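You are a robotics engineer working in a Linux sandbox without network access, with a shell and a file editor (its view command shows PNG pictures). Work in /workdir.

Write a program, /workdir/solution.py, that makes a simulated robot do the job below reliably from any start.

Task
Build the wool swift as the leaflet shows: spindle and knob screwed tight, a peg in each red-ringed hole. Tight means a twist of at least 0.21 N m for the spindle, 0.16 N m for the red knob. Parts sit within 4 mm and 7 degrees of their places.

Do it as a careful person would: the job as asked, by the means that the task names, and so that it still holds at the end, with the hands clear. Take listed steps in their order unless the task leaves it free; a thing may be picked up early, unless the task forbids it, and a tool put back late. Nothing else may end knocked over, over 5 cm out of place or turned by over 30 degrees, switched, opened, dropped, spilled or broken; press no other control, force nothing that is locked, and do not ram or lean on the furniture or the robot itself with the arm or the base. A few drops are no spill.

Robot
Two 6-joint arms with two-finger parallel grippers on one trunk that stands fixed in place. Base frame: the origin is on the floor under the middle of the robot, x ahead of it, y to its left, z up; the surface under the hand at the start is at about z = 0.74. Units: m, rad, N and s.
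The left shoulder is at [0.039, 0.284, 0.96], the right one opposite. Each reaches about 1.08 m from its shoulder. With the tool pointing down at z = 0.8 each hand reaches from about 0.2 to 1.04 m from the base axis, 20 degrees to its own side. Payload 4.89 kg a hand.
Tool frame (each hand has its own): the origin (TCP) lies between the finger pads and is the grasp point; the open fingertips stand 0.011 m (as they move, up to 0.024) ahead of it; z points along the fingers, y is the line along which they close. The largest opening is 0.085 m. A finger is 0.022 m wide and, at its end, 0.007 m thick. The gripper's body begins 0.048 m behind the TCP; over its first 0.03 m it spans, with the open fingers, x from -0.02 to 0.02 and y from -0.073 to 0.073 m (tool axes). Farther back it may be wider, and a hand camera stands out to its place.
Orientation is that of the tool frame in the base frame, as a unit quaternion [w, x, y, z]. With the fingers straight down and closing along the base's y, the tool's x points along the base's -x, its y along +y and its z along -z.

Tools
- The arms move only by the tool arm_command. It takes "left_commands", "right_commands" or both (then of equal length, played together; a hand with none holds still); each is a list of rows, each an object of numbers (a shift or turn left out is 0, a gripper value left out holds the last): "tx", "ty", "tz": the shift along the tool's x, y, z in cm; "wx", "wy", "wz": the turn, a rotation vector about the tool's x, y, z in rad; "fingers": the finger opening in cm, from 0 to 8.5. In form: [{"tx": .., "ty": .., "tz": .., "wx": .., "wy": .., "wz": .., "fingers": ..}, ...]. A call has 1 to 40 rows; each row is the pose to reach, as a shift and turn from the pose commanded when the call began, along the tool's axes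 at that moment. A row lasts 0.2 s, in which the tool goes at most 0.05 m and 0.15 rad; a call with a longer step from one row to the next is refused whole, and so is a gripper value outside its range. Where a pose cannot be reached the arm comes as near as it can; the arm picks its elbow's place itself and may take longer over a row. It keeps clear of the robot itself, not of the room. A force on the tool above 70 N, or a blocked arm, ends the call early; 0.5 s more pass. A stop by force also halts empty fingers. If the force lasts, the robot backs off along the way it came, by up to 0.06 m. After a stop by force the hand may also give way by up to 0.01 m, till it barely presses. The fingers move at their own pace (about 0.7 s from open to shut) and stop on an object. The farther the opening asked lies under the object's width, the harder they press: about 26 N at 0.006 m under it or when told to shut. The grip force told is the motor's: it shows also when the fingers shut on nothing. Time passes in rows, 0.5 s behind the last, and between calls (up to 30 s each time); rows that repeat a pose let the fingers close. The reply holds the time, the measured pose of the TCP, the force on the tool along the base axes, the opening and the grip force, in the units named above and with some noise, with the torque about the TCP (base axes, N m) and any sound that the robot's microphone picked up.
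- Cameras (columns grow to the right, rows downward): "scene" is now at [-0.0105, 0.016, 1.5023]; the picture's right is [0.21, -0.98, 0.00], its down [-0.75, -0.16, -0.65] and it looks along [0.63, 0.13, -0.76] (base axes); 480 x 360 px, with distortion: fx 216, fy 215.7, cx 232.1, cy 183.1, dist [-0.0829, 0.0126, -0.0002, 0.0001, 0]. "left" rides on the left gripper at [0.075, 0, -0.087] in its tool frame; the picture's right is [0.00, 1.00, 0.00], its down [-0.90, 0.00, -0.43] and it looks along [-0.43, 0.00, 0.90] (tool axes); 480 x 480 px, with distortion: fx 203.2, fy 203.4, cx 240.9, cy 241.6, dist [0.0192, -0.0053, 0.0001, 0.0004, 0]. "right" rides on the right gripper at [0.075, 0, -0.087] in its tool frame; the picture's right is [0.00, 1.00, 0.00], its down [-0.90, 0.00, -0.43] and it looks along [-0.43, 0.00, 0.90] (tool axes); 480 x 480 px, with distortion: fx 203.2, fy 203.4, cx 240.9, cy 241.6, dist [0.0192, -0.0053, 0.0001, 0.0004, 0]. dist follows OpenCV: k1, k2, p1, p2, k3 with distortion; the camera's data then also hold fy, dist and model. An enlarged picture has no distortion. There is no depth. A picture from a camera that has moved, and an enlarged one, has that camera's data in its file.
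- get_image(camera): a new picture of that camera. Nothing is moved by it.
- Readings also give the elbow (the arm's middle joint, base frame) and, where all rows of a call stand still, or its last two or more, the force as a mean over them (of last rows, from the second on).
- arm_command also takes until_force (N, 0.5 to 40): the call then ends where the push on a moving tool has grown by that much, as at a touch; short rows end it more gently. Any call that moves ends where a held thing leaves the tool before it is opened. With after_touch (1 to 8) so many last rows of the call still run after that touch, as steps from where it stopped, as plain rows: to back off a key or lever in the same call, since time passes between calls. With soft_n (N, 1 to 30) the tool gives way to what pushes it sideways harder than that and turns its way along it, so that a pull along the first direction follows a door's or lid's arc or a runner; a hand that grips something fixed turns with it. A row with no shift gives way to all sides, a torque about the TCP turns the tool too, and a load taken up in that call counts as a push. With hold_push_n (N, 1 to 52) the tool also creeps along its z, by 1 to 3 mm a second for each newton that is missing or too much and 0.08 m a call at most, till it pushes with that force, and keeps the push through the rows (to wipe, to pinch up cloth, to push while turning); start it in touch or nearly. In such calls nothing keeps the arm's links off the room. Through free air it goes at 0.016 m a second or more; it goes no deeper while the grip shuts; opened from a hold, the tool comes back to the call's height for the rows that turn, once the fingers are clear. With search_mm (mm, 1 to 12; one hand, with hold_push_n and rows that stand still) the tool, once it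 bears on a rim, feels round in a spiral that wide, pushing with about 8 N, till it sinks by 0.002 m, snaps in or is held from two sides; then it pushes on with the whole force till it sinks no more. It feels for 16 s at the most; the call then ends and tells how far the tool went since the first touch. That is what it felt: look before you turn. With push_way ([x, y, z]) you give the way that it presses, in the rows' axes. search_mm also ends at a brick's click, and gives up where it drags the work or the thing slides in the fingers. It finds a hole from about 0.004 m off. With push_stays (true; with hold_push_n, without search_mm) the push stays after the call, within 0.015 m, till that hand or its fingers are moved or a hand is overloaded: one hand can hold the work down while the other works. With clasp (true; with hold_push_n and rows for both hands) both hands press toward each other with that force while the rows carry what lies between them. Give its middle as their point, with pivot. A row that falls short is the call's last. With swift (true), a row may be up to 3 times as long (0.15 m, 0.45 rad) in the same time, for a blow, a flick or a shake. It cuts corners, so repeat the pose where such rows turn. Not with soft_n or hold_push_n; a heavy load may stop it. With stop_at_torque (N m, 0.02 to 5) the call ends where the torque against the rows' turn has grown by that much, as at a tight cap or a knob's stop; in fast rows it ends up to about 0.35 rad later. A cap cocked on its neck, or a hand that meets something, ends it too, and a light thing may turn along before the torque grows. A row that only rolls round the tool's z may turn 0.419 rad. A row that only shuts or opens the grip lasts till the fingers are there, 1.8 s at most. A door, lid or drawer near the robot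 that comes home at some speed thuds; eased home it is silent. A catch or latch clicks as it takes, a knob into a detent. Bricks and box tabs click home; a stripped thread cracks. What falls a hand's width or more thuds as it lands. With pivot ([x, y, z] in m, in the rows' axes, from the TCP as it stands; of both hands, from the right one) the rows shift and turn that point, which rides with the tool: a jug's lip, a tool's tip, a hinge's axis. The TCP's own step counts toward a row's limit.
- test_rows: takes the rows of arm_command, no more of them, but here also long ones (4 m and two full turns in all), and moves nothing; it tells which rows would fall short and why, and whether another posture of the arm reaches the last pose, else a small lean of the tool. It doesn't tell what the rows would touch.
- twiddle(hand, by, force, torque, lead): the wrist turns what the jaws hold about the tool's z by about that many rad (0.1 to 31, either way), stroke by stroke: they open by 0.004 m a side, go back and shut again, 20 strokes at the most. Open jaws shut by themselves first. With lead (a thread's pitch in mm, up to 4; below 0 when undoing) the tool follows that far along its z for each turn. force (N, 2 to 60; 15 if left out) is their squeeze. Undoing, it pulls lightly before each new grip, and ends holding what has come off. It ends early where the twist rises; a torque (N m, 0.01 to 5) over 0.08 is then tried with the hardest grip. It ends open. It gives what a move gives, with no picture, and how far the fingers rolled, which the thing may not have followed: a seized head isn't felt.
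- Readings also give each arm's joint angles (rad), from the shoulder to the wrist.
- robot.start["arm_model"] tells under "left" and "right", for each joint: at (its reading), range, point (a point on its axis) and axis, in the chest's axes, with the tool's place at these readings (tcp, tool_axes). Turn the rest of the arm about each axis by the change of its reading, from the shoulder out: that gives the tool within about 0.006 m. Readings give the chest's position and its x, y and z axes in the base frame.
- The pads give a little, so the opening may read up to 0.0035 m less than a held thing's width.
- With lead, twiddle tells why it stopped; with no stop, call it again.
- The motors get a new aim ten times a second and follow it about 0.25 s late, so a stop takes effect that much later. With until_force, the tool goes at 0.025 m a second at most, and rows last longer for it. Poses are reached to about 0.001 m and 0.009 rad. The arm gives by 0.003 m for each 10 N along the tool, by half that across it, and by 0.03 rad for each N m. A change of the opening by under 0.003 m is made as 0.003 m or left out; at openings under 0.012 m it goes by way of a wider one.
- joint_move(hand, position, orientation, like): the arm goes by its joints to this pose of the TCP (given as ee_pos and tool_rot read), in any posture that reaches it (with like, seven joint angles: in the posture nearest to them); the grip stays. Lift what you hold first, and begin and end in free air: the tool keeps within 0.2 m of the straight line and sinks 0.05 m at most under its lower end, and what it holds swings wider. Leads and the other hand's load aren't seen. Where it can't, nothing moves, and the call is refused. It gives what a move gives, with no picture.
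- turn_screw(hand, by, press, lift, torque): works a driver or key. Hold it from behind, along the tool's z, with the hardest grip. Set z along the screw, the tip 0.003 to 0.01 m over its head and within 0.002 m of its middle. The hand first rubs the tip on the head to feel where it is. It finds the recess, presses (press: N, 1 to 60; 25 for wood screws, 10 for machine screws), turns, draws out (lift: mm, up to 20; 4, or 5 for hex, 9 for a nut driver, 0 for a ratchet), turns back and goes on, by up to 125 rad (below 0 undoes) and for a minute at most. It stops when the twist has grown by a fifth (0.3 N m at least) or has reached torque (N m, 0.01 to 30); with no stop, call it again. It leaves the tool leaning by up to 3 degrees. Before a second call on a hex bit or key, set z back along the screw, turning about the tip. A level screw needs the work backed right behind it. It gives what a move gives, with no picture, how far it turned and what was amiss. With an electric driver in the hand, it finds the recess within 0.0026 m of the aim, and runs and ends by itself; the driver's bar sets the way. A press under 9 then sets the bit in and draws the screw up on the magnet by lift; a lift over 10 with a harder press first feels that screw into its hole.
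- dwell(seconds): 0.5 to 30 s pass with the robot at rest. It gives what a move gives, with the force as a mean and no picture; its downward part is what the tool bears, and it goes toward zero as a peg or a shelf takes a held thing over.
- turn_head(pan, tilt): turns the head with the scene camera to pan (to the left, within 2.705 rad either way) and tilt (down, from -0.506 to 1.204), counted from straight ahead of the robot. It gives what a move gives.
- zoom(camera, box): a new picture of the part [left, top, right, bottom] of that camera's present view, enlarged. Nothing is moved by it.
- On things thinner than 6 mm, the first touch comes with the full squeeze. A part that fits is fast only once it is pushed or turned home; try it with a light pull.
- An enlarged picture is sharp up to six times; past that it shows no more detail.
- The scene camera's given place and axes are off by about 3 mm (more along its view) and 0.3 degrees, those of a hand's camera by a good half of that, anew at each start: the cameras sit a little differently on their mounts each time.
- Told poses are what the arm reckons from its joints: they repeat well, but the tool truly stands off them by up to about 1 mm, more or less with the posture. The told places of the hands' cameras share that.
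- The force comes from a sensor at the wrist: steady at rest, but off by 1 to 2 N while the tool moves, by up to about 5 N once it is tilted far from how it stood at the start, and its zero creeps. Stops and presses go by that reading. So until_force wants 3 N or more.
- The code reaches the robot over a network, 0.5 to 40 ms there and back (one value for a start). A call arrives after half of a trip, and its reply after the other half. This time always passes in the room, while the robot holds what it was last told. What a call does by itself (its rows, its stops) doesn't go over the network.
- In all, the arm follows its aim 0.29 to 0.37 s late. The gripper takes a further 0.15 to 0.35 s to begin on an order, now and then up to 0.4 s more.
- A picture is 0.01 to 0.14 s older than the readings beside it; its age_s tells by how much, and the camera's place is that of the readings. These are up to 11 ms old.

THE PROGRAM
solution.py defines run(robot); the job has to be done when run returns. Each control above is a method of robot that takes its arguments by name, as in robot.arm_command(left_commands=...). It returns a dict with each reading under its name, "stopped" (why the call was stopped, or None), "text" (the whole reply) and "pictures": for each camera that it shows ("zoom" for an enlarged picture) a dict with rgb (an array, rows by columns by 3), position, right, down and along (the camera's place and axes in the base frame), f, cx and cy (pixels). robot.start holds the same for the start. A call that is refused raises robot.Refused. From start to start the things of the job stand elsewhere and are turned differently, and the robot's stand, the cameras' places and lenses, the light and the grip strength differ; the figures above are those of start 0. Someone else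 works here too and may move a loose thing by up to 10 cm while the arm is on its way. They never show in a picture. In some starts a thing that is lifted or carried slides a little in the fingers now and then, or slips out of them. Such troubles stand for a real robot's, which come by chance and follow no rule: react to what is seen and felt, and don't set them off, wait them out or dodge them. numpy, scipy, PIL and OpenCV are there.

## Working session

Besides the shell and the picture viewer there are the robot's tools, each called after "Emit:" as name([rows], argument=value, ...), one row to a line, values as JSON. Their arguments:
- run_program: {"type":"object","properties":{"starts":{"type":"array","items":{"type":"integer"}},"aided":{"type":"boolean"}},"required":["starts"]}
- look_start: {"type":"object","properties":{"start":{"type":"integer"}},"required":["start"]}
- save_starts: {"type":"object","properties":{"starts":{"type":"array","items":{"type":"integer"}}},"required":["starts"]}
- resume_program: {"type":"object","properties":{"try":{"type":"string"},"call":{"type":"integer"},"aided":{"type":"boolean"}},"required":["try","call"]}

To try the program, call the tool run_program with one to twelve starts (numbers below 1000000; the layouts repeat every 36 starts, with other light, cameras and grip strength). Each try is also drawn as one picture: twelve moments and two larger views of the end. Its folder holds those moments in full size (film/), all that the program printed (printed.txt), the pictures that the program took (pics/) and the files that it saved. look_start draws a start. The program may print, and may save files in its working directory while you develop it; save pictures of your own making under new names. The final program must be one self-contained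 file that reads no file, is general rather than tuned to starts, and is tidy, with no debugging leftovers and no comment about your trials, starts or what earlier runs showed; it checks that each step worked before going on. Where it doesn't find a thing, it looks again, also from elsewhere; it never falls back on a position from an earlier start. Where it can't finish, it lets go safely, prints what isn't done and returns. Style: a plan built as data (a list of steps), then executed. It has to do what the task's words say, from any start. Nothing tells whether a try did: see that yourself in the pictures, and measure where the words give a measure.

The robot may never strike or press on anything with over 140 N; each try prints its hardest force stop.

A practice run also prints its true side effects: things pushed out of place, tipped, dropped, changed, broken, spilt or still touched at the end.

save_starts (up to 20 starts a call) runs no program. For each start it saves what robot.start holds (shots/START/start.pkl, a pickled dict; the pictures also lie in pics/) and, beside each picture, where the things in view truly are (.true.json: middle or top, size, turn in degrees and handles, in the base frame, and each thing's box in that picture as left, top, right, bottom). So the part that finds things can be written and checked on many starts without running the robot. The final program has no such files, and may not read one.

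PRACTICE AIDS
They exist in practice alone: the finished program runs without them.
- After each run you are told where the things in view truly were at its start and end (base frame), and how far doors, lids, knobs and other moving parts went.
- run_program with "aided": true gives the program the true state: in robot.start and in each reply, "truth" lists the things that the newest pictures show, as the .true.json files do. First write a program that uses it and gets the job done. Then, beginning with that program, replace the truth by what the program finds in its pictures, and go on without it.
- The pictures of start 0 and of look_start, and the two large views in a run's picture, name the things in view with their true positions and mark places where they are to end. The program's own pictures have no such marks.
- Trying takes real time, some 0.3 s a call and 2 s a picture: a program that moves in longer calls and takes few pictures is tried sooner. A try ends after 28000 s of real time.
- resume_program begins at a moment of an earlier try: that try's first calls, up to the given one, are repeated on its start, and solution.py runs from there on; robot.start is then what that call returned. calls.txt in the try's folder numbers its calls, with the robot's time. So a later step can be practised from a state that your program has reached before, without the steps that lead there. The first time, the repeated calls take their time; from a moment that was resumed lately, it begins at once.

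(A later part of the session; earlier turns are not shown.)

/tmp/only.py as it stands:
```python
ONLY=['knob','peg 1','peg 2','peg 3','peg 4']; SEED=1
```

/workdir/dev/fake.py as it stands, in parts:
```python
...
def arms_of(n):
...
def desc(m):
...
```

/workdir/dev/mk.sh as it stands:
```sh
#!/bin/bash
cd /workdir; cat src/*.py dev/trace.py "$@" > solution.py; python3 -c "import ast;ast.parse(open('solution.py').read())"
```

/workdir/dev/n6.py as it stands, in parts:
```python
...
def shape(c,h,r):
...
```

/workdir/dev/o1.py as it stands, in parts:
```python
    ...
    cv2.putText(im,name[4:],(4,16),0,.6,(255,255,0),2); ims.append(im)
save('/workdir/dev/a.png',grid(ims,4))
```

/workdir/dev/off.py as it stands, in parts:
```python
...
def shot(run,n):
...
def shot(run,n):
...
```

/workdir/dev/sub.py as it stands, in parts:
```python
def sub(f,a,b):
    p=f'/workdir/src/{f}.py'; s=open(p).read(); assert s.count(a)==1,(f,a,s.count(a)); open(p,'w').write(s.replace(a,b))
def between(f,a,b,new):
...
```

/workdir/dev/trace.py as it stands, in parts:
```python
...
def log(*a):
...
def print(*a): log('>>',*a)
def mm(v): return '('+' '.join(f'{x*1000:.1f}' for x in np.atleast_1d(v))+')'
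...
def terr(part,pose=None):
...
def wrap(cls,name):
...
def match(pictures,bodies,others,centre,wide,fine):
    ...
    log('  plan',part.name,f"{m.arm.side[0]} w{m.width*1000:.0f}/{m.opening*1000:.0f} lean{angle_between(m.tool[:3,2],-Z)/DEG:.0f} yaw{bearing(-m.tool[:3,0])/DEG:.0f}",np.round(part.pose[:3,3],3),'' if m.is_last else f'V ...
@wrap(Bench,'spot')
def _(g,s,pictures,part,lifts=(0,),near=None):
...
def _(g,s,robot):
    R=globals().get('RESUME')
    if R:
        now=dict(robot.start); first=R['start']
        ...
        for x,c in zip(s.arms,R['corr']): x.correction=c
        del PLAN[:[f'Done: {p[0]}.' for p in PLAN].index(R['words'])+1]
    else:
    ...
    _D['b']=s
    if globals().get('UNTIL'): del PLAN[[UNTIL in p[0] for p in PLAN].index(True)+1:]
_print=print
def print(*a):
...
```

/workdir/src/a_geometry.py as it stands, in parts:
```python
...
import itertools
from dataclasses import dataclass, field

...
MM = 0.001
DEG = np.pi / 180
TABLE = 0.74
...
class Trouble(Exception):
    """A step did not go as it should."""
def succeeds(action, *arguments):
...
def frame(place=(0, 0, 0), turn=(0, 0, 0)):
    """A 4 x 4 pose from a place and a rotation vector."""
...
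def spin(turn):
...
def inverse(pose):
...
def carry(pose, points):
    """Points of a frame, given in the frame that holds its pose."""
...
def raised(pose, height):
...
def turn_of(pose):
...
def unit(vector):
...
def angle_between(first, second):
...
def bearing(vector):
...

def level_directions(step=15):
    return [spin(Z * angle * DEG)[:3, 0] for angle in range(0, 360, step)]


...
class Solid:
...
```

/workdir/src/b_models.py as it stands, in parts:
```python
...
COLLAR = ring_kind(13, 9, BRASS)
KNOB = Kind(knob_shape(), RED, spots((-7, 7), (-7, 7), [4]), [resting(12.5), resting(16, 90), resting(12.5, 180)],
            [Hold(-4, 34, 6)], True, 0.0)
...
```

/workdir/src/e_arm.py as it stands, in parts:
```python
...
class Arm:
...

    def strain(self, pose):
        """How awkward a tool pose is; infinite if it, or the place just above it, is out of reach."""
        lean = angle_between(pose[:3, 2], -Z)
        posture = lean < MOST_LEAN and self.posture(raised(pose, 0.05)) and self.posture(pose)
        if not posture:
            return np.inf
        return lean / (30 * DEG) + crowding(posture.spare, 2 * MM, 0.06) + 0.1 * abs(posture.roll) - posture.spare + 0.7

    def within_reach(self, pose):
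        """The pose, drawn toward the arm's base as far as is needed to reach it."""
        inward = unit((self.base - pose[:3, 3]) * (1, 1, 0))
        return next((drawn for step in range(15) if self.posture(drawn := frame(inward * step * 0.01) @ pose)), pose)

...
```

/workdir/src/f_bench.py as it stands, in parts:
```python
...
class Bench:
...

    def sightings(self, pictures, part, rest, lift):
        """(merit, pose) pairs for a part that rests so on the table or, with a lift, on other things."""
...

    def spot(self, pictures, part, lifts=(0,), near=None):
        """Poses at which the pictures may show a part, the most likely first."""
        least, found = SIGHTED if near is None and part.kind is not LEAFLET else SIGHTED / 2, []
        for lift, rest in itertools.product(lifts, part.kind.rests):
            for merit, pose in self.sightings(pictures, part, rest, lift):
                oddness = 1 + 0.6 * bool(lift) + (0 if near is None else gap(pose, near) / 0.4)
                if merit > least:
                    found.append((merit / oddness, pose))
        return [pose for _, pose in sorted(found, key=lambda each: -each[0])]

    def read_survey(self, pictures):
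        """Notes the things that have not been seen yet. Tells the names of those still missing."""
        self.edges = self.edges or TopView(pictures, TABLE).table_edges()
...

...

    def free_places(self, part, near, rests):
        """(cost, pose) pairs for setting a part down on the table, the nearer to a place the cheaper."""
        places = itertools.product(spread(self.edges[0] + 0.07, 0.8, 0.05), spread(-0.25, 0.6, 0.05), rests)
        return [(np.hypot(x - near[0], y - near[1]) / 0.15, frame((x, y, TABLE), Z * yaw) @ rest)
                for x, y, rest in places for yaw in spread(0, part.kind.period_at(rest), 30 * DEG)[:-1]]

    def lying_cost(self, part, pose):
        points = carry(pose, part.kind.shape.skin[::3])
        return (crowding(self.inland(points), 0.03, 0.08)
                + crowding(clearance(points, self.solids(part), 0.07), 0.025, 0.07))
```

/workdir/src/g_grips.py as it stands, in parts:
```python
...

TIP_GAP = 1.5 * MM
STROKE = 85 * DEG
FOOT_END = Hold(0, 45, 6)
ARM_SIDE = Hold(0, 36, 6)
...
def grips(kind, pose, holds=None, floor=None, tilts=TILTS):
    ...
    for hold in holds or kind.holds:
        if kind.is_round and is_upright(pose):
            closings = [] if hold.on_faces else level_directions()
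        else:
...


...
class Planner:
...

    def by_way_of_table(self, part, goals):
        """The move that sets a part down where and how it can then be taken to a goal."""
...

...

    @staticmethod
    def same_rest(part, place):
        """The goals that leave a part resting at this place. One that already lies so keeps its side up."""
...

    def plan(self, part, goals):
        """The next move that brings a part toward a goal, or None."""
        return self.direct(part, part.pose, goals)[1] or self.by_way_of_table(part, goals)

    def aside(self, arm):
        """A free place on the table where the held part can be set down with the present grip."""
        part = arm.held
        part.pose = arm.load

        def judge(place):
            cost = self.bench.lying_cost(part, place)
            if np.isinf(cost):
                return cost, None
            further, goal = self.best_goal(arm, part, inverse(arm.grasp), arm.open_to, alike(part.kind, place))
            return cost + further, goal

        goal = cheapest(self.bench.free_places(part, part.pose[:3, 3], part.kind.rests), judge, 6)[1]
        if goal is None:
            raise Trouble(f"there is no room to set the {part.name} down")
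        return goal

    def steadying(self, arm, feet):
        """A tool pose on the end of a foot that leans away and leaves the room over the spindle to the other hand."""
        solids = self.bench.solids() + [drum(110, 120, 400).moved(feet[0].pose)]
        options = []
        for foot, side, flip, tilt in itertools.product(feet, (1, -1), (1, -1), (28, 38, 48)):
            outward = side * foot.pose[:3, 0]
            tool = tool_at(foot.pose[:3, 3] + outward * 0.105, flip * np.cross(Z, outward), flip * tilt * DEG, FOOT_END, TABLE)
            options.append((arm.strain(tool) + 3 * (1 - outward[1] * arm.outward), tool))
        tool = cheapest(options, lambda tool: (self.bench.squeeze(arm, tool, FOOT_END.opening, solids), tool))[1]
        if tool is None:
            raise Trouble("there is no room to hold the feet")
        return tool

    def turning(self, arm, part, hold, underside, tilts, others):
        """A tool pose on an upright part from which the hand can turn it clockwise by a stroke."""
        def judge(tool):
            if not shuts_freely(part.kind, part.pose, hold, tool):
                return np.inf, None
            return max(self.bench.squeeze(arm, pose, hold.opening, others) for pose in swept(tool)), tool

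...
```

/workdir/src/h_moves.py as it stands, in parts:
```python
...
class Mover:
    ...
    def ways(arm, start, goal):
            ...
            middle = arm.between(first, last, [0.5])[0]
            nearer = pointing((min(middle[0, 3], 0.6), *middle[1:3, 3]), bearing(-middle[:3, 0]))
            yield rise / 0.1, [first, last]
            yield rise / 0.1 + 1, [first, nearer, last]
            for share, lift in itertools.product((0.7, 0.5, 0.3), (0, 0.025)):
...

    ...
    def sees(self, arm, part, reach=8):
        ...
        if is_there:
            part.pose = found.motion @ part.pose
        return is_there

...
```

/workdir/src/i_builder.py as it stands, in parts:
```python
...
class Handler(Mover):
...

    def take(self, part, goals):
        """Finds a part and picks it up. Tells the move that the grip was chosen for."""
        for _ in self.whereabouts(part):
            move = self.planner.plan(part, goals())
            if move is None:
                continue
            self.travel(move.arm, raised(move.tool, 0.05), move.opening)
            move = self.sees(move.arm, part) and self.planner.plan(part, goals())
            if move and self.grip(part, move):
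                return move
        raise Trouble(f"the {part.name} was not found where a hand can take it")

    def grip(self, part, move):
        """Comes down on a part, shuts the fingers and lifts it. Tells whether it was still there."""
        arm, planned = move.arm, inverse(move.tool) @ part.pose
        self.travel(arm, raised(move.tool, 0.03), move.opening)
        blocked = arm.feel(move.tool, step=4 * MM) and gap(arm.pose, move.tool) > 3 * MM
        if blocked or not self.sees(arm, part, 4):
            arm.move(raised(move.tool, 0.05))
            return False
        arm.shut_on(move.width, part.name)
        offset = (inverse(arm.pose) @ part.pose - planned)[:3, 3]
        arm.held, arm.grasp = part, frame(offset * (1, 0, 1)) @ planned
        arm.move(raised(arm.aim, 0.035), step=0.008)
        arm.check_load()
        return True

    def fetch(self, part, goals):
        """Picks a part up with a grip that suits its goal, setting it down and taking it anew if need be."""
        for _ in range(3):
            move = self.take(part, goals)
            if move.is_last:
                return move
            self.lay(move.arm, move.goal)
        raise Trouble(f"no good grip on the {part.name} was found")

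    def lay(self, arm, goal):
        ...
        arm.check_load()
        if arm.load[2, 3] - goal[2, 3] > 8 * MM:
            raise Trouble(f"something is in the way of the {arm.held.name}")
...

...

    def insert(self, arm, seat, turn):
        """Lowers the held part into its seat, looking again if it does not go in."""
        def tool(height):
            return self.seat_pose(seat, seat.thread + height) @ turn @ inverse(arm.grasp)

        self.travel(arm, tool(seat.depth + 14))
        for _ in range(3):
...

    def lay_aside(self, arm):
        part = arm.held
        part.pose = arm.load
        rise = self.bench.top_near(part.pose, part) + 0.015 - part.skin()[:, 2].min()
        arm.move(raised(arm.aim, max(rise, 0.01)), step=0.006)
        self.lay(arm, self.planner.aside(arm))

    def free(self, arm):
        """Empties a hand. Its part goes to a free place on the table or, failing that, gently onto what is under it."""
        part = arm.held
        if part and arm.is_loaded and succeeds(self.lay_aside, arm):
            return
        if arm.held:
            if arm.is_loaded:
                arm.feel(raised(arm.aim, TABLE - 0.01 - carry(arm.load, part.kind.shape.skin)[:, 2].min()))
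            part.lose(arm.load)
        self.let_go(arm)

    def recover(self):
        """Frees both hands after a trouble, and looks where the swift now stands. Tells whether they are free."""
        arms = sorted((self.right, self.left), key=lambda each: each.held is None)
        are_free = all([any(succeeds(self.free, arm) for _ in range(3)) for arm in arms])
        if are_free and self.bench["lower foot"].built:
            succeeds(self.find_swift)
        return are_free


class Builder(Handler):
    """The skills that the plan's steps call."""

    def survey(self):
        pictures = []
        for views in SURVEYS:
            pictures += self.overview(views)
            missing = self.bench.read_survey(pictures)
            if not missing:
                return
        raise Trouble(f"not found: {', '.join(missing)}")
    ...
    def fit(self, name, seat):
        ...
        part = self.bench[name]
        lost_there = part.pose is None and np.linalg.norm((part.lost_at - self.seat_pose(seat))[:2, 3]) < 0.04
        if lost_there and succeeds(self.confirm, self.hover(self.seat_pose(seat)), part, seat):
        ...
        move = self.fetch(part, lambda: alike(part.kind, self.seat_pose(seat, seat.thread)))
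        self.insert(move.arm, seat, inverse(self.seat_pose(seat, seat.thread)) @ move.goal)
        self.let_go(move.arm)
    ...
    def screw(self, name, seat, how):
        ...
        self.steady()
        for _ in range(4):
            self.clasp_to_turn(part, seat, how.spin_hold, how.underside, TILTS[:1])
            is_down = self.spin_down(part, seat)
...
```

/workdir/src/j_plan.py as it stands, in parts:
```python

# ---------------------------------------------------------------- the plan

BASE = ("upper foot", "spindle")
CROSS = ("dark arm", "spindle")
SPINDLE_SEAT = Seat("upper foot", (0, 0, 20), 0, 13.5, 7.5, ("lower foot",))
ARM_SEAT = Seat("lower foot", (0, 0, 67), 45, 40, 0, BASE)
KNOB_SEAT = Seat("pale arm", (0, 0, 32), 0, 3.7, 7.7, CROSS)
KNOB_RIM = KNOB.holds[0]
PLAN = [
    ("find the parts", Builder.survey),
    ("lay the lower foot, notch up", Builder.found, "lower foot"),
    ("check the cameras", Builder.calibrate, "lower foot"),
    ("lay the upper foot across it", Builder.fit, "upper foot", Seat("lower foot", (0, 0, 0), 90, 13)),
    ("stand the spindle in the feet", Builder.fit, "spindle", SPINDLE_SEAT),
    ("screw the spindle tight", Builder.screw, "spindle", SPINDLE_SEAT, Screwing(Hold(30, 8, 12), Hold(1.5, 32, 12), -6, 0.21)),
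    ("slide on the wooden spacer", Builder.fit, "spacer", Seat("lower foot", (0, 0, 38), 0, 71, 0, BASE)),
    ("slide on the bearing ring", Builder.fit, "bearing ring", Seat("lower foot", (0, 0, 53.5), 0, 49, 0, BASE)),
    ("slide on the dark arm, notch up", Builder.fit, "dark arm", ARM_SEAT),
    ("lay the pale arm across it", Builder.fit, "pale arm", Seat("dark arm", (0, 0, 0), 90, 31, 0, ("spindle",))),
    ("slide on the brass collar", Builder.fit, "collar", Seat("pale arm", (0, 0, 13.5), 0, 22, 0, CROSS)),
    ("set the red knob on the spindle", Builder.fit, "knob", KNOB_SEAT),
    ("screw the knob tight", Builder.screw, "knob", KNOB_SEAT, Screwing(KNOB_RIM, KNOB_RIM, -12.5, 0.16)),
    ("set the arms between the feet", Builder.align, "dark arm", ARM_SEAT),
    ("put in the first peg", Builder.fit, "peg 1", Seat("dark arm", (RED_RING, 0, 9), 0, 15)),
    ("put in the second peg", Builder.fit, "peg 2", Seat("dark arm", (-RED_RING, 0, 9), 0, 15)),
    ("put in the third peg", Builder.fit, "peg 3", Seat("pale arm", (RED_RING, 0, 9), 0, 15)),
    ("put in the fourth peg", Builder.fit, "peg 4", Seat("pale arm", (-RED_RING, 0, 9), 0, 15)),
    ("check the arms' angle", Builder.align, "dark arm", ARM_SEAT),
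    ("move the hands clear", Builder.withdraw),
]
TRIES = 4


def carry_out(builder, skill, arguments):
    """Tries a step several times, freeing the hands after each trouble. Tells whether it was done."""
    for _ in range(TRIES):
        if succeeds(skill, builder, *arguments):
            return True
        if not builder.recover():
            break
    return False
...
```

```bash
cd /workdir && cp -r src /tmp/src_ctx6 && cat dev/sub.py && cat > /tmp/ed1.py <<'E'
import sys; sys.path.insert(0,'/workdir/dev')
from sub import *
import os; os.chdir('/workdir')
def S(f,a,b):
    s=open('src/'+f).read(); assert s.count(a)==1,(f,a,s.count(a)); open('src/'+f,'w').write(s.replace(a,b))
def B(f,a,b,new):
    s=open('src/'+f).read(); assert s.count(a)==1,(f,a,s.count(a)); i=s.index(a); j=s.index(b,i) if b else len(s); open('src/'+f,'w').write(s[:i]+new+s[j:])

S('b_models.py','resting(16, 90), resting(12.5, 180)','resting(17, 90), resting(12.5, 180)')

# arm: keep out from under the other arm
B('e_arm.py','    def strain(self, pose):','    def within_reach','''    def strain(self, pose):
        """How awkward a tool pose is; infinite if it, or the place just above it, is out of reach or under the other arm."""
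        lean = angle_between(pose[:3, 2], -Z)
        posture = lean < MOST_LEAN and self.posture(raised(pose, 0.05)) and self.posture(pose)
        if not posture:
            return np.inf
        from_other = ((posture.joints[:3] - self.base * (1, -1, 1)) @ unit(X + self.outward * Y)).min()
        return (lean / (30 * DEG) + crowding(posture.spare, 2 * MM, 0.06) + crowding(from_other, 0.15, 0.22)
                + 0.1 * abs(posture.roll) - posture.spare + 0.7)

''')

# bench
B('f_bench.py','    def sightings(self','    def sightings(self','''    def grounded(self, part, pose, eye):
        """The pose, shifted along the line of sight until the thing just touches what is behind it."""
        solids, sight = self.solids(part) + [TABLE_TOP], unit(pose[:3, 3] - eye)
        shifted = [frame(sight * depth * MM) @ pose for depth in range(12, -13, -1)]
        return next((each for each in shifted if clearance(carry(each, part.kind.shape.skin), solids) > -MM), pose)

    def sightings_in_holes(self, pictures, part):
        """(merit, pose) pairs for a peg that has dropped into the mouth of a hole nearby, upright or leaning."""
        holes = [self["parts board"].pose @ frame(np.array(place) * MM) for kind, place in ON_BOARD.values() if kind is PEG]
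        holes += [self[name].pose @ frame(np.array([x, 0, 9]) * MM)
                  for name in ("dark arm", "pale arm") for x in (RED_RING, -RED_RING)]
        leans = [np.eye(4)] + [spin(axis * 25 * DEG) @ frame(Z * 10 * MM) for axis in level_directions(45)]
        others, twists = self.solids(part), twists_of(np.eye(4), (2, 2, 0), (9, 9, 0))
        for hole in holes:
            if gap_across(hole, part.lost_at) < 0.12 and clearance(carry(hole, PEG.spots[2:]), others) > 0:
                fits = [(match(pictures, [(PEG.shape, hole @ lean)], others, hole[:3, 3], twists, HEIGHT_PLAY), lean) for lean in leans]
                found, lean = max(fits, key=lambda fit: fit[0].support)
                yield found.support, found.motion @ hole @ lean

''')
B('f_bench.py','    def spot(self','    def read_survey','''    def spot(self, pictures, part, lifts=(0,), near=None):
        """Poses at which the pictures may show a part, the most likely first."""
        found = [(merit, pose, 0.6 * bool(lift)) for lift, rest in itertools.product(lifts, part.kind.rests)
                 for merit, pose in self.sightings(pictures, part, rest, lift)]
        if part.kind is PEG:
            found += [(merit, pose, 0.6) for merit, pose in self.sightings_in_holes(pictures, part)]
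        least = SIGHTED if near is None and part.kind is not LEAFLET else SIGHTED / 2
        ranked = [(merit / (1 + oddness + (0 if near is None else gap(pose, near) / 0.4)), pose)
                  for merit, pose, oddness in found if merit > least]
        return [pose for _, pose in sorted(ranked, key=lambda each: -each[0])]

''')
B('f_bench.py','    def free_places(',None,'''    def free_places(self, part, near, rests):
        """(cost, pose) pairs for setting a part down on the table: the nearest places that have room round them."""
        def cost(pose):
            points = carry(pose, part.kind.shape.skin[::3])
            return (gap_across(pose, near) / 0.15 + crowding(self.inland(points), 0.03, 0.08)
                    + crowding(clearance(points, others, 0.07), 0.025, 0.07))

        others = self.solids(part)
        grid = itertools.product(spread(self.edges[0] + 0.07, 0.8, 0.05), spread(-0.25, 0.6, 0.05), rests)
        poses = [frame((x, y, TABLE), Z * yaw) @ rest
                 for x, y, rest in grid for yaw in spread(0, part.kind.period_at(rest), 30 * DEG)[:-1]]
        places = ((cost(pose), pose) for pose in sorted(poses, key=lambda pose: gap_across(pose, near)))
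        return list(itertools.islice((place for place in places if np.isfinite(place[0])), 200))
''')
S('a_geometry.py','''def level_directions(''','''def gap_across(first, second):
    """The distance between the origins of two poses, seen from above."""
    return float(np.linalg.norm(first[:2, 3] - second[:2, 3]))


def level_directions(''')

# planner
S('g_grips.py','''        if kind.is_round and is_upright(pose):
            closings''','''        if kind.is_round and abs(pose[2, 2]) > (0.99 if kind.has_tip else 0.9):
            closings''')
B('g_grips.py','    def by_way_of_table(','    @staticmethod\n    def same_rest','''    def onto_table(self, part, near, rests, onward):
        """The move that sets a part down near a pose, where and how the onward cost from there is low."""
        def judge(place):
            cost = onward(place)
            if np.isinf(cost):
                return cost, None
            further, move = self.direct(part, part.pose, self.same_rest(part, place))
            return cost + further, move

        if self.direct(part, part.pose, [part.pose])[1] is None:
            return None
        move = cheapest(self.bench.free_places(part, near, rests), judge, 6)[1]
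        if move:
            move.is_last = False
        return move

''')
B('g_grips.py','    def plan(self','    def steadying','''    def plan(self, part, goals):
        """The next move that brings a part toward a goal, or None. A toppled ring or knob is first stood up, by quarter turns."""
        kind, halfway = part.kind, frame((part.pose[:3, 3] + goals[0][:3, 3]) / 2)
        if kind.is_round and not kind.has_tip and part.pose[2, 2] < 0.7:
            return self.onto_table(part, halfway, [kind.rests[1 if is_upright(part.pose) else 0]], lambda place: 0.0)
        return (self.direct(part, part.pose, goals)[1]
                or self.onto_table(part, halfway, kind.rests, lambda place: self.direct(part, place, goals)[0]))

    def release_at(self, arm, pose):
        """The cost and the goal for letting the held part go at a pose, or at one that fills the same place."""
        return self.best_goal(arm, arm.held, inverse(arm.grasp), arm.open_to, alike(arm.held.kind, pose))

    def aside(self, arm):
        """A free place on the table where the held part can be set down with the present grip."""
        places = self.bench.free_places(arm.held, arm.load, arm.held.kind.rests)
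        goal = cheapest(places, functools.partial(self.release_at, arm), 6)[1]
        if goal is None:
            raise Trouble(f"there is no room to set the {arm.held.name} down")
        return goal

    def rolling(self, part):
        """The arm, its tool pose with the shut tips on a lying part, and the stroke that rolls the part into more room."""
        others, across = self.bench.solids(part), unit(np.cross(Z, part.pose[:3, 2]))
        away = max(across, -across, key=lambda way: clearance(part.skin() + way * 0.015, others))
        wheel = max(part.kind.holds, key=lambda hold: hold.width)
        crest = carry(part.pose, Z * wheel.height * MM) + Z * (wheel.width / 2 * MM + tip_reach(0))
        options = []
        for arm, side, lead in itertools.product(self.arms, (1, -1), spread(-7, 6, 1.5) * MM):
            tool = pointing(crest + away * lead, bearing(side * away))
            options.append((arm.strain(tool) + lead / MM, (arm, tool, away * 2 * (9 * MM - lead))))

        def judge(option):
            arm, tool, stroke = option
            poses = (tool, frame(stroke) @ tool, raised(tool, 0.03))
            return crowding(min(self.bench.room(arm, pose, 0, others) for pose in poses), MM, 2 * MM), option

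        choice = cheapest(options, judge)[1] if part.kind.is_round and not is_upright(part.pose) else None
        if choice is None:
            raise Trouble(f"there is no room to take the {part.name}")
        return choice

''')

# mover
S('h_moves.py','nearer = pointing((min(middle[0, 3], 0.6), *middle[1:3, 3]), bearing(-middle[:3, 0]))','central = pointing((np.clip(middle[0, 3], 0.5, 0.6), *middle[1:3, 3]), bearing(-middle[:3, 0]))')
S('h_moves.py','[first, nearer, last]','[first, central, last]')
S('h_moves.py','''            part.pose = found.motion @ part.pose
        return is_there''','''            part.pose = self.bench.grounded(part, found.motion @ part.pose, picture.eye)
        return is_there''')

# handler
B('i_builder.py','    def take(self','    def grip(','''    def take(self, part, goals):
        """Finds a part and picks it up. Tells the move that the grip was chosen for."""
        for _ in self.whereabouts(part):
            if succeeds(self.approach, part, goals):
                move = self.planner.plan(part, goals()) or self.dislodge(part, goals)
                if self.grip(part, move):
                    return move
        raise Trouble(f"the {part.name} was not found")

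    def approach(self, part, goals):
        """Brings a hand over a part, turned to take it if there is a grip, and notes exactly where the part is."""
        move = self.planner.plan(part, goals())
        if move:
            self.travel(move.arm, raised(move.tool, 0.05), move.opening)
        if not self.sees(move.arm if move else self.hover(part.pose), part):
            raise Trouble(f"the {part.name} is not seen where it was expected")

    def dislodge(self, part, goals):
        """Rolls a part away from what it lies against, under the fingertips, until it can be taken. Tells the move."""
        for _ in range(4):
            arm, tool, stroke = self.planner.rolling(part)
            self.travel(arm, raised(tool, 0.02), fingers=0)
            arm.feel(raised(tool, -5 * MM), step=2 * MM)
            pressed = raised(arm.aim, -1.5 * MM)
            arm.play([pressed, *arm.leg(pressed, frame(stroke) @ pressed, 2 * MM)])
            arm.move(raised(arm.aim, 0.02), step=4 * MM)
            part.pose = frame(stroke / 2) @ part.pose
            self.approach(part, goals)
            move = self.planner.plan(part, goals())
            if move:
                return move
        raise Trouble(f"the {part.name} does not roll clear")

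''')
S('i_builder.py','''        for _ in range(3):
            move = self.take(part, goals)''','''        for _ in range(4):
            move = self.take(part, goals)''')
B('i_builder.py','    def lay_aside(','class Builder','''    def lay_aside(self, arm):
        """Sets the held part down at a free place; a peg goes back into its hole in the board."""
        part = arm.held
        part.pose = arm.load
        rise = self.bench.top_near(part.pose, part) + 0.015 - part.skin()[:, 2].min()
        arm.move(raised(arm.aim, max(rise, 0.01)), step=0.006)
        if part.kind is not PEG:
            return self.lay(arm, self.planner.aside(arm))
        seat = Seat("parts board", ON_BOARD[part.name][1], 0, 15)
        goal = self.planner.release_at(arm, self.seat_pose(seat))[1]
        if goal is None:
            raise Trouble(f"there is no room to put the {part.name} back")
        self.insert(arm, seat, goal)
        self.let_go(arm)

    def free(self, arm):
        """Empties a hand. Its part is laid aside or, failing that, lowered gently onto what is under it."""
        part = arm.held
        if part and arm.is_loaded and succeeds(self.lay_aside, arm):
            return
        if arm.held:
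            if arm.is_loaded:
                arm.feel(raised(arm.aim, TABLE - 0.01 - carry(arm.load, part.kind.shape.skin)[:, 2].min()))
            part.lose(arm.load)
        self.let_go(arm)

    def recover(self):
        """Frees both hands after a trouble, and looks where the swift now stands. Tells whether they are free."""
        for arm in sorted((self.right, self.left), key=lambda each: each.held is None):
            any(succeeds(self.free, arm) for _ in range(2))
        are_free = not any(arm.open_to for arm in self.arms)
        if are_free and self.bench["lower foot"].built:
            succeeds(self.find_swift)
        return are_free


''')
S('i_builder.py','''    def insert(self, arm, seat, turn):
        """Lowers the held part into its seat, looking again if it does not go in."""
        def tool(height):
            return self.seat_pose(seat, seat.thread + height) @ turn @ inverse(arm.grasp)

''','''    def insert(self, arm, seat, goal):
        """Lowers the held part into its seat, turned as the goal is, and looks again if it does not go in."""
        def tool(height):
            return self.seat_pose(seat, seat.thread + height) @ turn @ inverse(arm.grasp)

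        turn = inverse(self.seat_pose(seat, seat.thread)) @ goal
''')
S('i_builder.py','self.insert(move.arm, seat, inverse(self.seat_pose(seat, seat.thread)) @ move.goal)','self.insert(move.arm, seat, move.goal)')
S('i_builder.py','np.linalg.norm((part.lost_at - self.seat_pose(seat))[:2, 3]) < 0.04','gap_across(part.lost_at, self.seat_pose(seat)) < 0.04')

open('src/j_plan.py','w').write('''

# ---------------------------------------------------------------- the plan

@dataclass(eq=False)
class Step:
    """What is to be done, by which skill, and whether it may change places with the like steps after it."""
    words: str
    skill: object
    arguments: tuple = ()
    in_any_order: bool = False


def fitting(words, name, seat, in_any_order=False):
    return Step(words, Builder.fit, (name, seat), in_any_order)


BASE = ("upper foot", "spindle")
CROSS = ("dark arm", "spindle")
SPINDLE_SEAT = Seat("upper foot", (0, 0, 20), 0, 13.5, 7.5, ("lower foot",))
ARM_SEAT = Seat("lower foot", (0, 0, 67), 45, 40, 0, BASE)
KNOB_SEAT = Seat("pale arm", (0, 0, 32), 0, 3.7, 7.7, CROSS)
SPINDLE_SCREWING = Screwing(Hold(30, 8, 12), Hold(1.5, 32, 12), -6, 0.21)
KNOB_SCREWING = Screwing(KNOB.holds[0], KNOB.holds[0], -12.5, 0.16)
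PLAN = [
    Step("find the parts", Builder.survey),
    Step("lay the lower foot, notch up", Builder.found, ("lower foot",)),
    Step("check the cameras", Builder.calibrate, ("lower foot",)),
    fitting("lay the upper foot across it", "upper foot", Seat("lower foot", (0, 0, 0), 90, 13)),
    fitting("stand the spindle in the feet", "spindle", SPINDLE_SEAT),
    Step("screw the spindle tight", Builder.screw, ("spindle", SPINDLE_SEAT, SPINDLE_SCREWING)),
    fitting("slide on the wooden spacer", "spacer", Seat("lower foot", (0, 0, 38), 0, 71, 0, BASE)),
    fitting("slide on the bearing ring", "bearing ring", Seat("lower foot", (0, 0, 53.5), 0, 49, 0, BASE)),
    fitting("slide on the dark arm, notch up", "dark arm", ARM_SEAT),
    fitting("lay the pale arm across it", "pale arm", Seat("dark arm", (0, 0, 0), 90, 31, 0, ("spindle",))),
    fitting("slide on the brass collar", "collar", Seat("pale arm", (0, 0, 13.5), 0, 22, 0, CROSS)),
    fitting("set the red knob on the spindle", "knob", KNOB_SEAT),
    Step("screw the knob tight", Builder.screw, ("knob", KNOB_SEAT, KNOB_SCREWING)),
    Step("set the arms between the feet", Builder.align, ("dark arm", ARM_SEAT)),
    fitting("put in peg 1", "peg 1", Seat("dark arm", (RED_RING, 0, 9), 0, 15), in_any_order=True),
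    fitting("put in peg 2", "peg 2", Seat("dark arm", (-RED_RING, 0, 9), 0, 15), in_any_order=True),
    fitting("put in peg 3", "peg 3", Seat("pale arm", (RED_RING, 0, 9), 0, 15), in_any_order=True),
    fitting("put in peg 4", "peg 4", Seat("pale arm", (-RED_RING, 0, 9), 0, 15), in_any_order=True),
    Step("check the arms' angle", Builder.align, ("dark arm", ARM_SEAT)),
    Step("move the hands clear", Builder.withdraw),
]
TRIES = 5


def run(robot):
    """Carries out the plan. After a trouble the hands are freed and the step is tried again, if need be later."""
    builder, steps, failures = Builder(robot), list(PLAN), dict.fromkeys(PLAN, 0)
    while steps:
        step = steps[0]
        if succeeds(step.skill, builder, *step.arguments):
            print(f"Done: {steps.pop(0).words}.")
            continue
        failures[step] += 1
        if not builder.recover() or failures[step] == TRIES:
            succeeds(builder.withdraw)
            print(f"Not done: {'; '.join(each.words for each in steps)}.")
            return
        if step.in_any_order and failures[step] > 1:
            steps.insert(sum(each.in_any_order for each in steps) - 1, steps.pop(0))
''')
E
python3 /tmp/ed1.py && cat > dev/ed.py <<'E'
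import os; os.chdir('/workdir')
def S(f,a,b):
    s=open('src/'+f).read(); assert s.count(a)==1,(f,a,s.count(a)); open('src/'+f,'w').write(s.replace(a,b))
def B(f,a,b,new):
    s=open('src/'+f).read(); assert s.count(a)==1,(f,a,s.count(a)); i=s.index(a); j=s.index(b,i) if b else len(s); open('src/'+f,'w').write(s[:i]+new+s[j:])
E
sed -i "s/for p in PLAN\].index(R\['words'\])/for p in PLAN].index(R['words'])/; s/f'Done: {p\[0\]}.'/f'Done: {p.words}.'/; s/UNTIL in p\[0\]/UNTIL in p.words/" dev/trace.py
cd dev && cat > p3.py <<'E'
from off import *
for ns,name in (((102,103,104,105),'peg 1'),(range(106,114),'peg 1'),((138,139,140,141),'peg 2')):
    Ps=[shot('037_start37',n) for n in ns]; b=Ps[0].bench; b.edges=(0.33,-0.45,0.8); part=b[name]
    part.lose(frame((0.77,-0.1,0.884)))
    t=time.time()
    for m,p in b.sightings_in_holes(Ps,part): print(name,f'{m:.2f}',np.round(carry(p,Z*0.0345),3),f'tilt {angle_between(p[:3,2],Z)/DEG:.0f}',f'{colour_share(Ps,PEG,p):.2f}')
    print(f'{time.time()-t:.1f}s', [np.round(carry(p,Z*0.0345),3) for p in b.spot(Ps,part,LIFTS,part.lost_at)[:3]])
E
python3 p3.py
```

```text
def sub(f,a,b):
    p=f'/workdir/src/{f}.py'; s=open(p).read(); assert s.count(a)==1,(f,a,s.count(a)); open(p,'w').write(s.replace(a,b))
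def between(f,a,b,new):
    p=f'/workdir/src/{f}.py'; s=open(p).read(); i=s.index(a); j=s.index(b,i); open(p,'w').write(s[:i]+new+s[j:])
peg 1 0.85 [ 0.775 -0.141  0.804] tilt 25 1.00
0.9s [array([ 0.775, -0.141,  0.804]), array([ 0.694, -0.422,  0.749]), array([ 0.835, -0.056,  0.773])]
peg 1 0.87 [ 0.777 -0.142  0.803] tilt 28 1.00
1.2s [array([ 0.777, -0.142,  0.803]), array([ 0.443, -0.422,  0.749]), array([ 0.593, -0.058,  0.773])]
peg 2 0.70 [ 0.774 -0.141  0.805] tilt 23 0.34
peg 2 0.64 [ 0.812 -0.08   0.804] tilt 25 0.70
1.4s [array([ 0.61 , -0.032,  0.749]), array([ 0.613, -0.032,  0.749]), array([ 0.774, -0.141,  0.805])]
```

```bash
cd /workdir && cat > dev/drop.py <<'E'

# ---- development: provoked drops
import random
DROPPED=set(); ONLY=globals().get('ONLY'); SEED=globals().get('SEED',0); SHARE=globals().get('SHARE',(0.05,0.8)); KEEP=globals().get('KEEP',())
@wrap(Arm,'move')
def _(g,s,*w,**k):
    if s.held and len(w)>1 and s.held.name not in DROPPED and (not ONLY or s.held.name in ONLY) and gap(s.pose,w[-1])>0.08:
        name=s.held.name; DROPPED.add(name)
        if name in KEEP:
            g(s,*w,**k); log('KEEP',name); raise Trouble('TEST')
        share=random.Random(f"{SEED}{name}{_D['start']['left_ee_pos']}").uniform(*SHARE)
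        poses=[]
        for a,b in itertools.pairwise([s.aim,*w]): poses+=s.leg(a,b,0.04)
        n=int(len(poses)*share); poses=poses[:n+4]
        if n>12: s.play(poses[:n-8]); poses=poses[n-8:]; n=8
        rows=[]
        for i,pose in enumerate(poses):
            c=inverse(s.aim)@pose; rows.append(dict(zip(ROW_KEYS,np.r_[c[:3,3]*100,turn_of(c)].tolist())))
            if i>=n: rows[-1]['fingers']=100*s.width+0.8
        s.link.call('arm_command',**{f'{s.side}_commands':rows}); s.lose_aim(); s.play([s.aim],fingers=0)
        log('DROP',name,f'{share:.2f}',np.round(s.load[:3,3],3)); b=_D['b']
        pickle.dump(dict(parts={n:(None if p is s.held else p.pose,p.built) for n,p in b.bench.parts.items()},lost={n:(s.load if p is s.held else p.lost_at) for n,p in b.bench.parts.items() if p is s.held or p.pose is None},front=b.bench.edges,corr=[x.correction for x in b.arms],start=_D['start'],calls=_D['calls'],words=_D['words']),open(f"state{_D['calls']}.pkl",'wb'))
        raise Trouble('TEST')
    return g(s,*w,**k)
E
cat > dev/resume.sh <<'E'
#!/bin/bash
# resume.sh "RUN:CALLS RUN:CALLS" [extra files]
cd /workdir; list="$1"; shift
python3 - $list > /tmp/resume_state.py <<'P'
import sys,pickle,zlib,base64,glob,numpy as np
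out=[]
for a in sys.argv[1:]:
    run,c=a.split(':'); d=glob.glob(f'/workdir/runs/{run}')[0]
    st=pickle.load(open(f'{d}/state{c}.pkl','rb'))
    st['start']['pictures']={k:{**v,'rgb':np.zeros_like(v['rgb'])} for k,v in st['start']['pictures'].items()}
    t=[float(l.split()[1]) for l in open(f'{d}/calls.txt') if l.split()[0]==c]
    out.append((t[0],st))
print("import zlib,base64\nRESUMES=pickle.loads(zlib.decompress(base64.b64decode(%r)))"%base64.b64encode(zlib.compress(pickle.dumps(out))))
P
dev/mk.sh /tmp/resume_state.py "$@"
E
python3 - <<'E'
s=open('/workdir/dev/trace.py').read()
s=s.replace("    R=globals().get('RESUME')\n","    R=min(RESUMES,key=lambda e:abs(e[0]-robot.start['time_s']))[1] if globals().get('RESUMES') else None\n")
s=s.replace("        del PLAN[:[f'Done: {p.words}.' for p in PLAN].index(R['words'])+1]\n","        PLAN[:]=[p for i,p in enumerate(PLAN) if (not s.bench[p.arguments[0]].built if p.in_any_order else i>[f'Done: {p.words}.' for p in PLAN].index(R['words']))]\n")
s=s.replace("@wrap(Bench,'spot')","@wrap(Planner,'rolling')\ndef _(g,s,part):\n    r=g(s,part); log('  roll',part.name,r[0].side,mm(r[2]),terr(part)); return r\n@wrap(Bench,'spot')")
open('/workdir/dev/trace.py','w').write(s)
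E
for r in 032_start10 032_start11 032_start12 032_start13 033_start14 033_start19 031_start4 031_start5; do echo $r $(grep -E "Done: (set the arms|slide on the brass)" runs/$r/log.txt | cut -d']' -f1 | tr '\n' ' ') $(grep "plan peg 1" runs/$r/log.txt | head -1 | cut -d']' -f2-); done; head -3 runs/033_start14/calls.txt
```

```text
032_start10 [215 737s [285 1052s plan peg 1 r w19/35 lean0 yaw-0 [ 0.782 -0.182 0.764]
032_start11 [203 633s [265 939s plan peg 1 r w19/35 lean0 yaw-0 [ 0.757 -0.29 0.764]
032_start12 [198 637s [263 949s plan peg 1 r w19/35 lean0 yaw15 [ 0.797 -0.068 0.764]
032_start13 [215 640s [278 936s plan peg 1 r w19/35 lean0 yaw-0 [ 0.783 -0.139 0.764]
033_start14 [210 633s [280 937s plan peg 1 r w19/35 lean0 yaw-0 [ 0.795 -0.216 0.764]
033_start19 [190 620s [250 929s plan peg 1 r w19/35 lean0 yaw-0 [ 0.73 -0.163 0.764]
031_start4 [238 686s [300 999s plan peg 1 r w19/35 lean0 yaw-0 [ 0.728 -0.217 0.764]
031_start5 [202 615s [263 916s plan peg 1 r w19/35 lean0 yaw-0 [ 0.902 -0.261 0.764]
1 3.9 s arm_command
2 7.5 s arm_command
3 7.5 s zoom
```

```bash
cd /workdir && cat > dev/lint.py <<'E'
import ast,sys,builtins,symtable,re,glob
src=open(sys.argv[1]).read() if len(sys.argv)>1 else ''.join(open(f).read() for f in sorted(glob.glob('/workdir/src/*.py')))
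top=symtable.symtable(src,'s','exec'); defined={s.get_name() for s in top.get_symbols() if s.is_assigned() or s.is_imported() or s.is_namespace()}|set(dir(builtins))
def walk(t):
    for s in t.get_symbols():
        if s.is_global() and s.is_referenced() and s.get_name() not in defined: print('undefined',s.get_name(),'in',t.get_name())
        if t.get_type()=='function' and s.is_local() and not s.is_referenced() and not s.is_parameter() and not s.get_name().startswith(('_','.')) and not any(s.get_name() in c.get_identifiers() for c in t.get_children()): print('unused local',s.get_name(),'in',t.get_name())
    for c in t.get_children(): walk(c)
walk(top)
tree=ast.parse(src)
names={n.name for n in ast.walk(tree) if isinstance(n,(ast.FunctionDef,ast.ClassDef))}|{s.get_name() for s in top.get_symbols() if s.is_assigned() or s.is_imported()}
for n in sorted(names):
    if len(re.findall(r'\b'+n+r'\b',src))<2 and not n.startswith('__') and n!='run': print('unused',n)
import numpy as np,cv2,itertools,functools
from scipy.spatial.transform import Rotation
from scipy.optimize import OptimizeResult
known=names|{n.attr for n in ast.walk(tree) if isinstance(n,ast.Attribute) and isinstance(n.ctx,ast.Store)}|{n.target.id for n in ast.walk(tree) if isinstance(n,ast.AnnAssign)}|{t.id for n in ast.walk(tree) if isinstance(n,ast.ClassDef) for a in n.body if isinstance(a,ast.Assign) for t in ast.walk(a) if isinstance(t,ast.Name)}
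for o in (np,np.ndarray,np.linalg,cv2,itertools,functools,Rotation,list,dict,str): known|=set(dir(o))
print('unknown attributes',sorted({n.attr for n in ast.walk(tree) if isinstance(n,ast.Attribute)}-known))
print('long lines',sum(len(l)>120 for l in src.split('\n')),'of',src.count('\n'))
E
python3 dev/lint.py; cd dev; cat > p4.py <<'E'
from off import *
from fake import *
P=shot('037_start37',138); b=P.bench; b.edges=(0.33,-0.45,0.8); arms=arms_of(1); pl=Planner(b,arms)
part=b['peg 2']; Ps=[shot('037_start37',n) for n in (138,139,140,141)]; part.lose(frame((0.57,0.02,0.82)))
part.pose=b.spot(Ps,part,LIFTS,part.lost_at)[0]
goals=alike(PEG,b['dark arm'].pose@frame((-0.15,0,0.009)))
for i in range(4):
    t=time.time(); m=pl.plan(part,goals); print(np.round(part.pose[:3,3],4),f'{clearance(part.skin(),b.solids(part))*1000:.1f}',m and desc(m),f'{time.time()-t:.1f}s')
    if m: break
    arm,tool,stroke=pl.rolling(part); print(arm.side,np.round(tool[:3,3],4),mm(stroke)); part.pose=frame(stroke/2)@part.pose
k=b['knob']; k.built=False
for rest in KNOB.rests[::-1]:
    k.pose=frame((0.68,0.25,TABLE))@rest; t=time.time()
    m=pl.plan(k,alike(KNOB,b['pale arm'].pose@frame((0,0,0.04)))); print(desc(m),np.round(m.goal[2,2],2),f'{time.time()-t:.1f}s')
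E
python3 p4.py
```

```text
unused local span in line
unused local rim in circle
unused local placed in profiles
unused local points in colour_share
unused local points in loose_twists
unused local sight in grounded
unused local twists in sightings_in_holes
unused local least in spot
unused local spots in review
unused local across in grips
unused local away in turning
unused local radius in coax
unused local first in coax
unknown attributes ['Refused', 'start', 'x']
long lines 21 of 2112
[ 0.6433 -0.0398  0.7485] -0.2 None 0.5s
right [ 0.5685 -0.0257  0.7831] (6.2 25.5 -0.0)
[ 0.6464 -0.027   0.7485] 12.5 r w14/23 lean0 VIA [ 0.45 -0.1 ] 9.5s
l w34/50 lean53 VIA [0.7 0.2] 0.0 13.6sTraceback (most recent call last):
  File "/workdir/dev/p4.py", line 14, in <module>
    m=pl.plan(k,alike(KNOB,b['pale arm'].pose@frame((0,0,0.04)))); print(desc(m),np.round(m.goal[2,2],2),f'{time.time()-t:.1f}s')
                                                                         ~~~~^^^
  File "/workdir/dev/fake.py", line 8, in desc
    t=m.tool;
      ^^^^^^
AttributeError: 'NoneType' object has no attribute 'tool'
```

```bash
cd /workdir && python3 - <<'E'
import sys; sys.path.insert(0,'dev')
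from ed import *
B('g_grips.py','    def onto_table(','    @staticmethod\n    def same_rest','''    def onto_table(self, part, near, rests, onward):
        """The move that sets a part down near a pose, where and how the onward cost from there is low.
        Leaning fingers may reach the table a little before the part does."""
        def judge(place):
            cost = onward(place)
            if np.isinf(cost):
                return cost, None
            further, move = self.direct(part, part.pose, [raised(goal, LEAD_OF_TIPS) for goal in self.same_rest(part, place)])
            return cost + further, move

        if self.direct(part, part.pose, [part.pose])[1] is None:
            return None
        move = cheapest(self.bench.free_places(part, near, rests), judge, 6)[1]
        return move and replace(move, goal=raised(move.goal, -LEAD_OF_TIPS), is_last=False)

''')
S('g_grips.py','TIP_GAP = 1.5 * MM\n','TIP_GAP = 1.5 * MM\nLEAD_OF_TIPS = 10 * MM\n')
S('a_geometry.py','from dataclasses import dataclass, field','from dataclasses import dataclass, field, replace')
S('i_builder.py','goal[2, 3] > 8 * MM:','goal[2, 3] > LEAD_OF_TIPS + 2 * MM:')
E
cd dev; cat >> p4.py <<'E'
for n in ('spacer','bearing ring','collar'):
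  for yaw in (0,2):
    k=b[n]; k.built=False; k.pose=frame((0.68,0.25,TABLE),Z*yaw)@k.kind.rests[1]; t=time.time()
    m=pl.plan(k,alike(KNOB,b['pale arm'].pose@frame((0,0,0.04)))); print(n,m and (desc(m),np.round(m.goal[2,2:],3)),f'{time.time()-t:.1f}s'); k.pose=None
E
sed -i 's/^k=b/part.pose=None; k=b/; s/^for n in (.spacer/k.pose=None\n&/' p4.py; python3 p4.py
```

```text
[ 0.6433 -0.0398  0.7485] -0.2 None 0.5s
right [ 0.5685 -0.0257  0.7831] (6.2 25.5 -0.0)
[ 0.6464 -0.027   0.7485] 12.5 r w14/23 lean0 VIA [ 0.45 -0.1 ] 9.2s
l w34/50 lean53 VIA [0.7 0.2] 0.0 11.6s
l w34/50 lean46 VIA [0.65 0.3 ] 1.0 3.7s
l w34/50 lean0 1.0 0.6s
spacer ('l w38/54 lean46 VIA [0.65 0.3 ]', array([1.   , 0.751])) 3.4s
spacer ('l w38/54 lean46 VIA [0.65 0.3 ]', array([1.   , 0.751])) 4.8s
bearing ring ('l w42/58 lean46 VIA [0.65 0.3 ]', array([1.   , 0.744])) 4.6s
bearing ring ('l w42/58 lean53 VIA [0.7 0.2]', array([1.   , 0.744])) 5.4s
collar ('l w26/42 lean46 VIA [0.65 0.3 ]', array([1.   , 0.744])) 4.7s
collar ('l w26/42 lean53 VIA [0.7 0.2]', array([1.   , 0.744])) 7.7s
```

```bash
cd /workdir && echo "SEED=2; SHARE=(0.0,0.4); KEEP=['peg 2']" > /tmp/only.py && dev/resume.sh "032_start11:265 033_start19:250" /tmp/only.py dev/drop.py && python3 dev/lint.py solution.py | grep -v "unused local" | cut -c1-300
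```

```text
undefined UNTIL in _
unknown attributes ['Random', 'Refused', 'b64decode', 'decompress', 'flush', 'format_exc', 'loads', 'process_time', 'read', 'uniform', 'write', 'x']
long lines 50 of 2269
```

Emit:
resume_program(try="032_start11", call=265, aided=true)

```text
start 11: the program ran to its end; ended at 1423 s after 195 calls; force stops 0; side effects: none; picture: runs/038_start11/film.png
truly, at the start (base frame, m): lower foot middle [0.632, 0.093, 0.753], turned 119.0 degrees; upper foot middle [0.791, -0.132, 0.753], turned 2.0 degrees; wooden spacer middle [0.634, -0.293, 0.775], turned -90.0 degrees; bearing ring middle [0.603, -0.231, 0.768], turned -90.0 degrees; dark arm middle [0.817, 0.286, 0.749], turned -10.0 degrees; pale arm middle [0.75, 0.479, 0.749], turned -30.0 degrees; brass collar middle [0.554, -0.294, 0.768], turned -90.0 degrees; peg middle [0.813, -0.23, 0.798], turned -90.0 degrees; peg middle [0.814, -0.29, 0.798], turned -90.0 degrees; peg middle [0.758, -0.23, 0.798], turned -90.0 degrees; peg middle [0.759, -0.29, 0.798], turned -90.0 degrees; spindle middle [0.788, 0.034, 0.753], turned -148.0 degrees; red knob middle [0.699, -0.296, 0.776], turned -90.0 degrees; parts board middle [0.678, -0.261, 0.752], turned -90.0 degrees
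truly, at the end (base frame, m): lower foot middle [0.505, 0.115, 0.753], turned -136.0 degrees; upper foot middle [0.505, 0.115, 0.753], turned -46.0 degrees; wooden spacer middle [0.506, 0.115, 0.791], turned -55.0 degrees; bearing ring middle [0.506, 0.115, 0.806], turned -67.0 degrees; dark arm middle [0.506, 0.115, 0.82], turned -91.0 degrees; pale arm middle [0.506, 0.115, 0.82], turned -1.0 degrees; brass collar middle [0.506, 0.115, 0.833], turned -47.0 degrees; peg middle [0.356, 0.118, 0.863], turned -155.0 degrees; peg middle [0.656, 0.111, 0.863], turned 32.0 degrees; peg middle [0.509, 0.264, 0.863], turned -47.0 degrees; peg middle [0.502, -0.035, 0.863], turned -164.0 degrees; spindle middle [0.505, 0.115, 0.798], turned 179.0 degrees; red knob middle [0.505, 0.115, 0.852], turned -55.0 degrees; lavender basket middle [0.67, -0.845, 0.775], turned -90.0 degrees
4 troubles; [460 1423s] >> Done: move the hands clear. (wall 1467 cpu 96)
```

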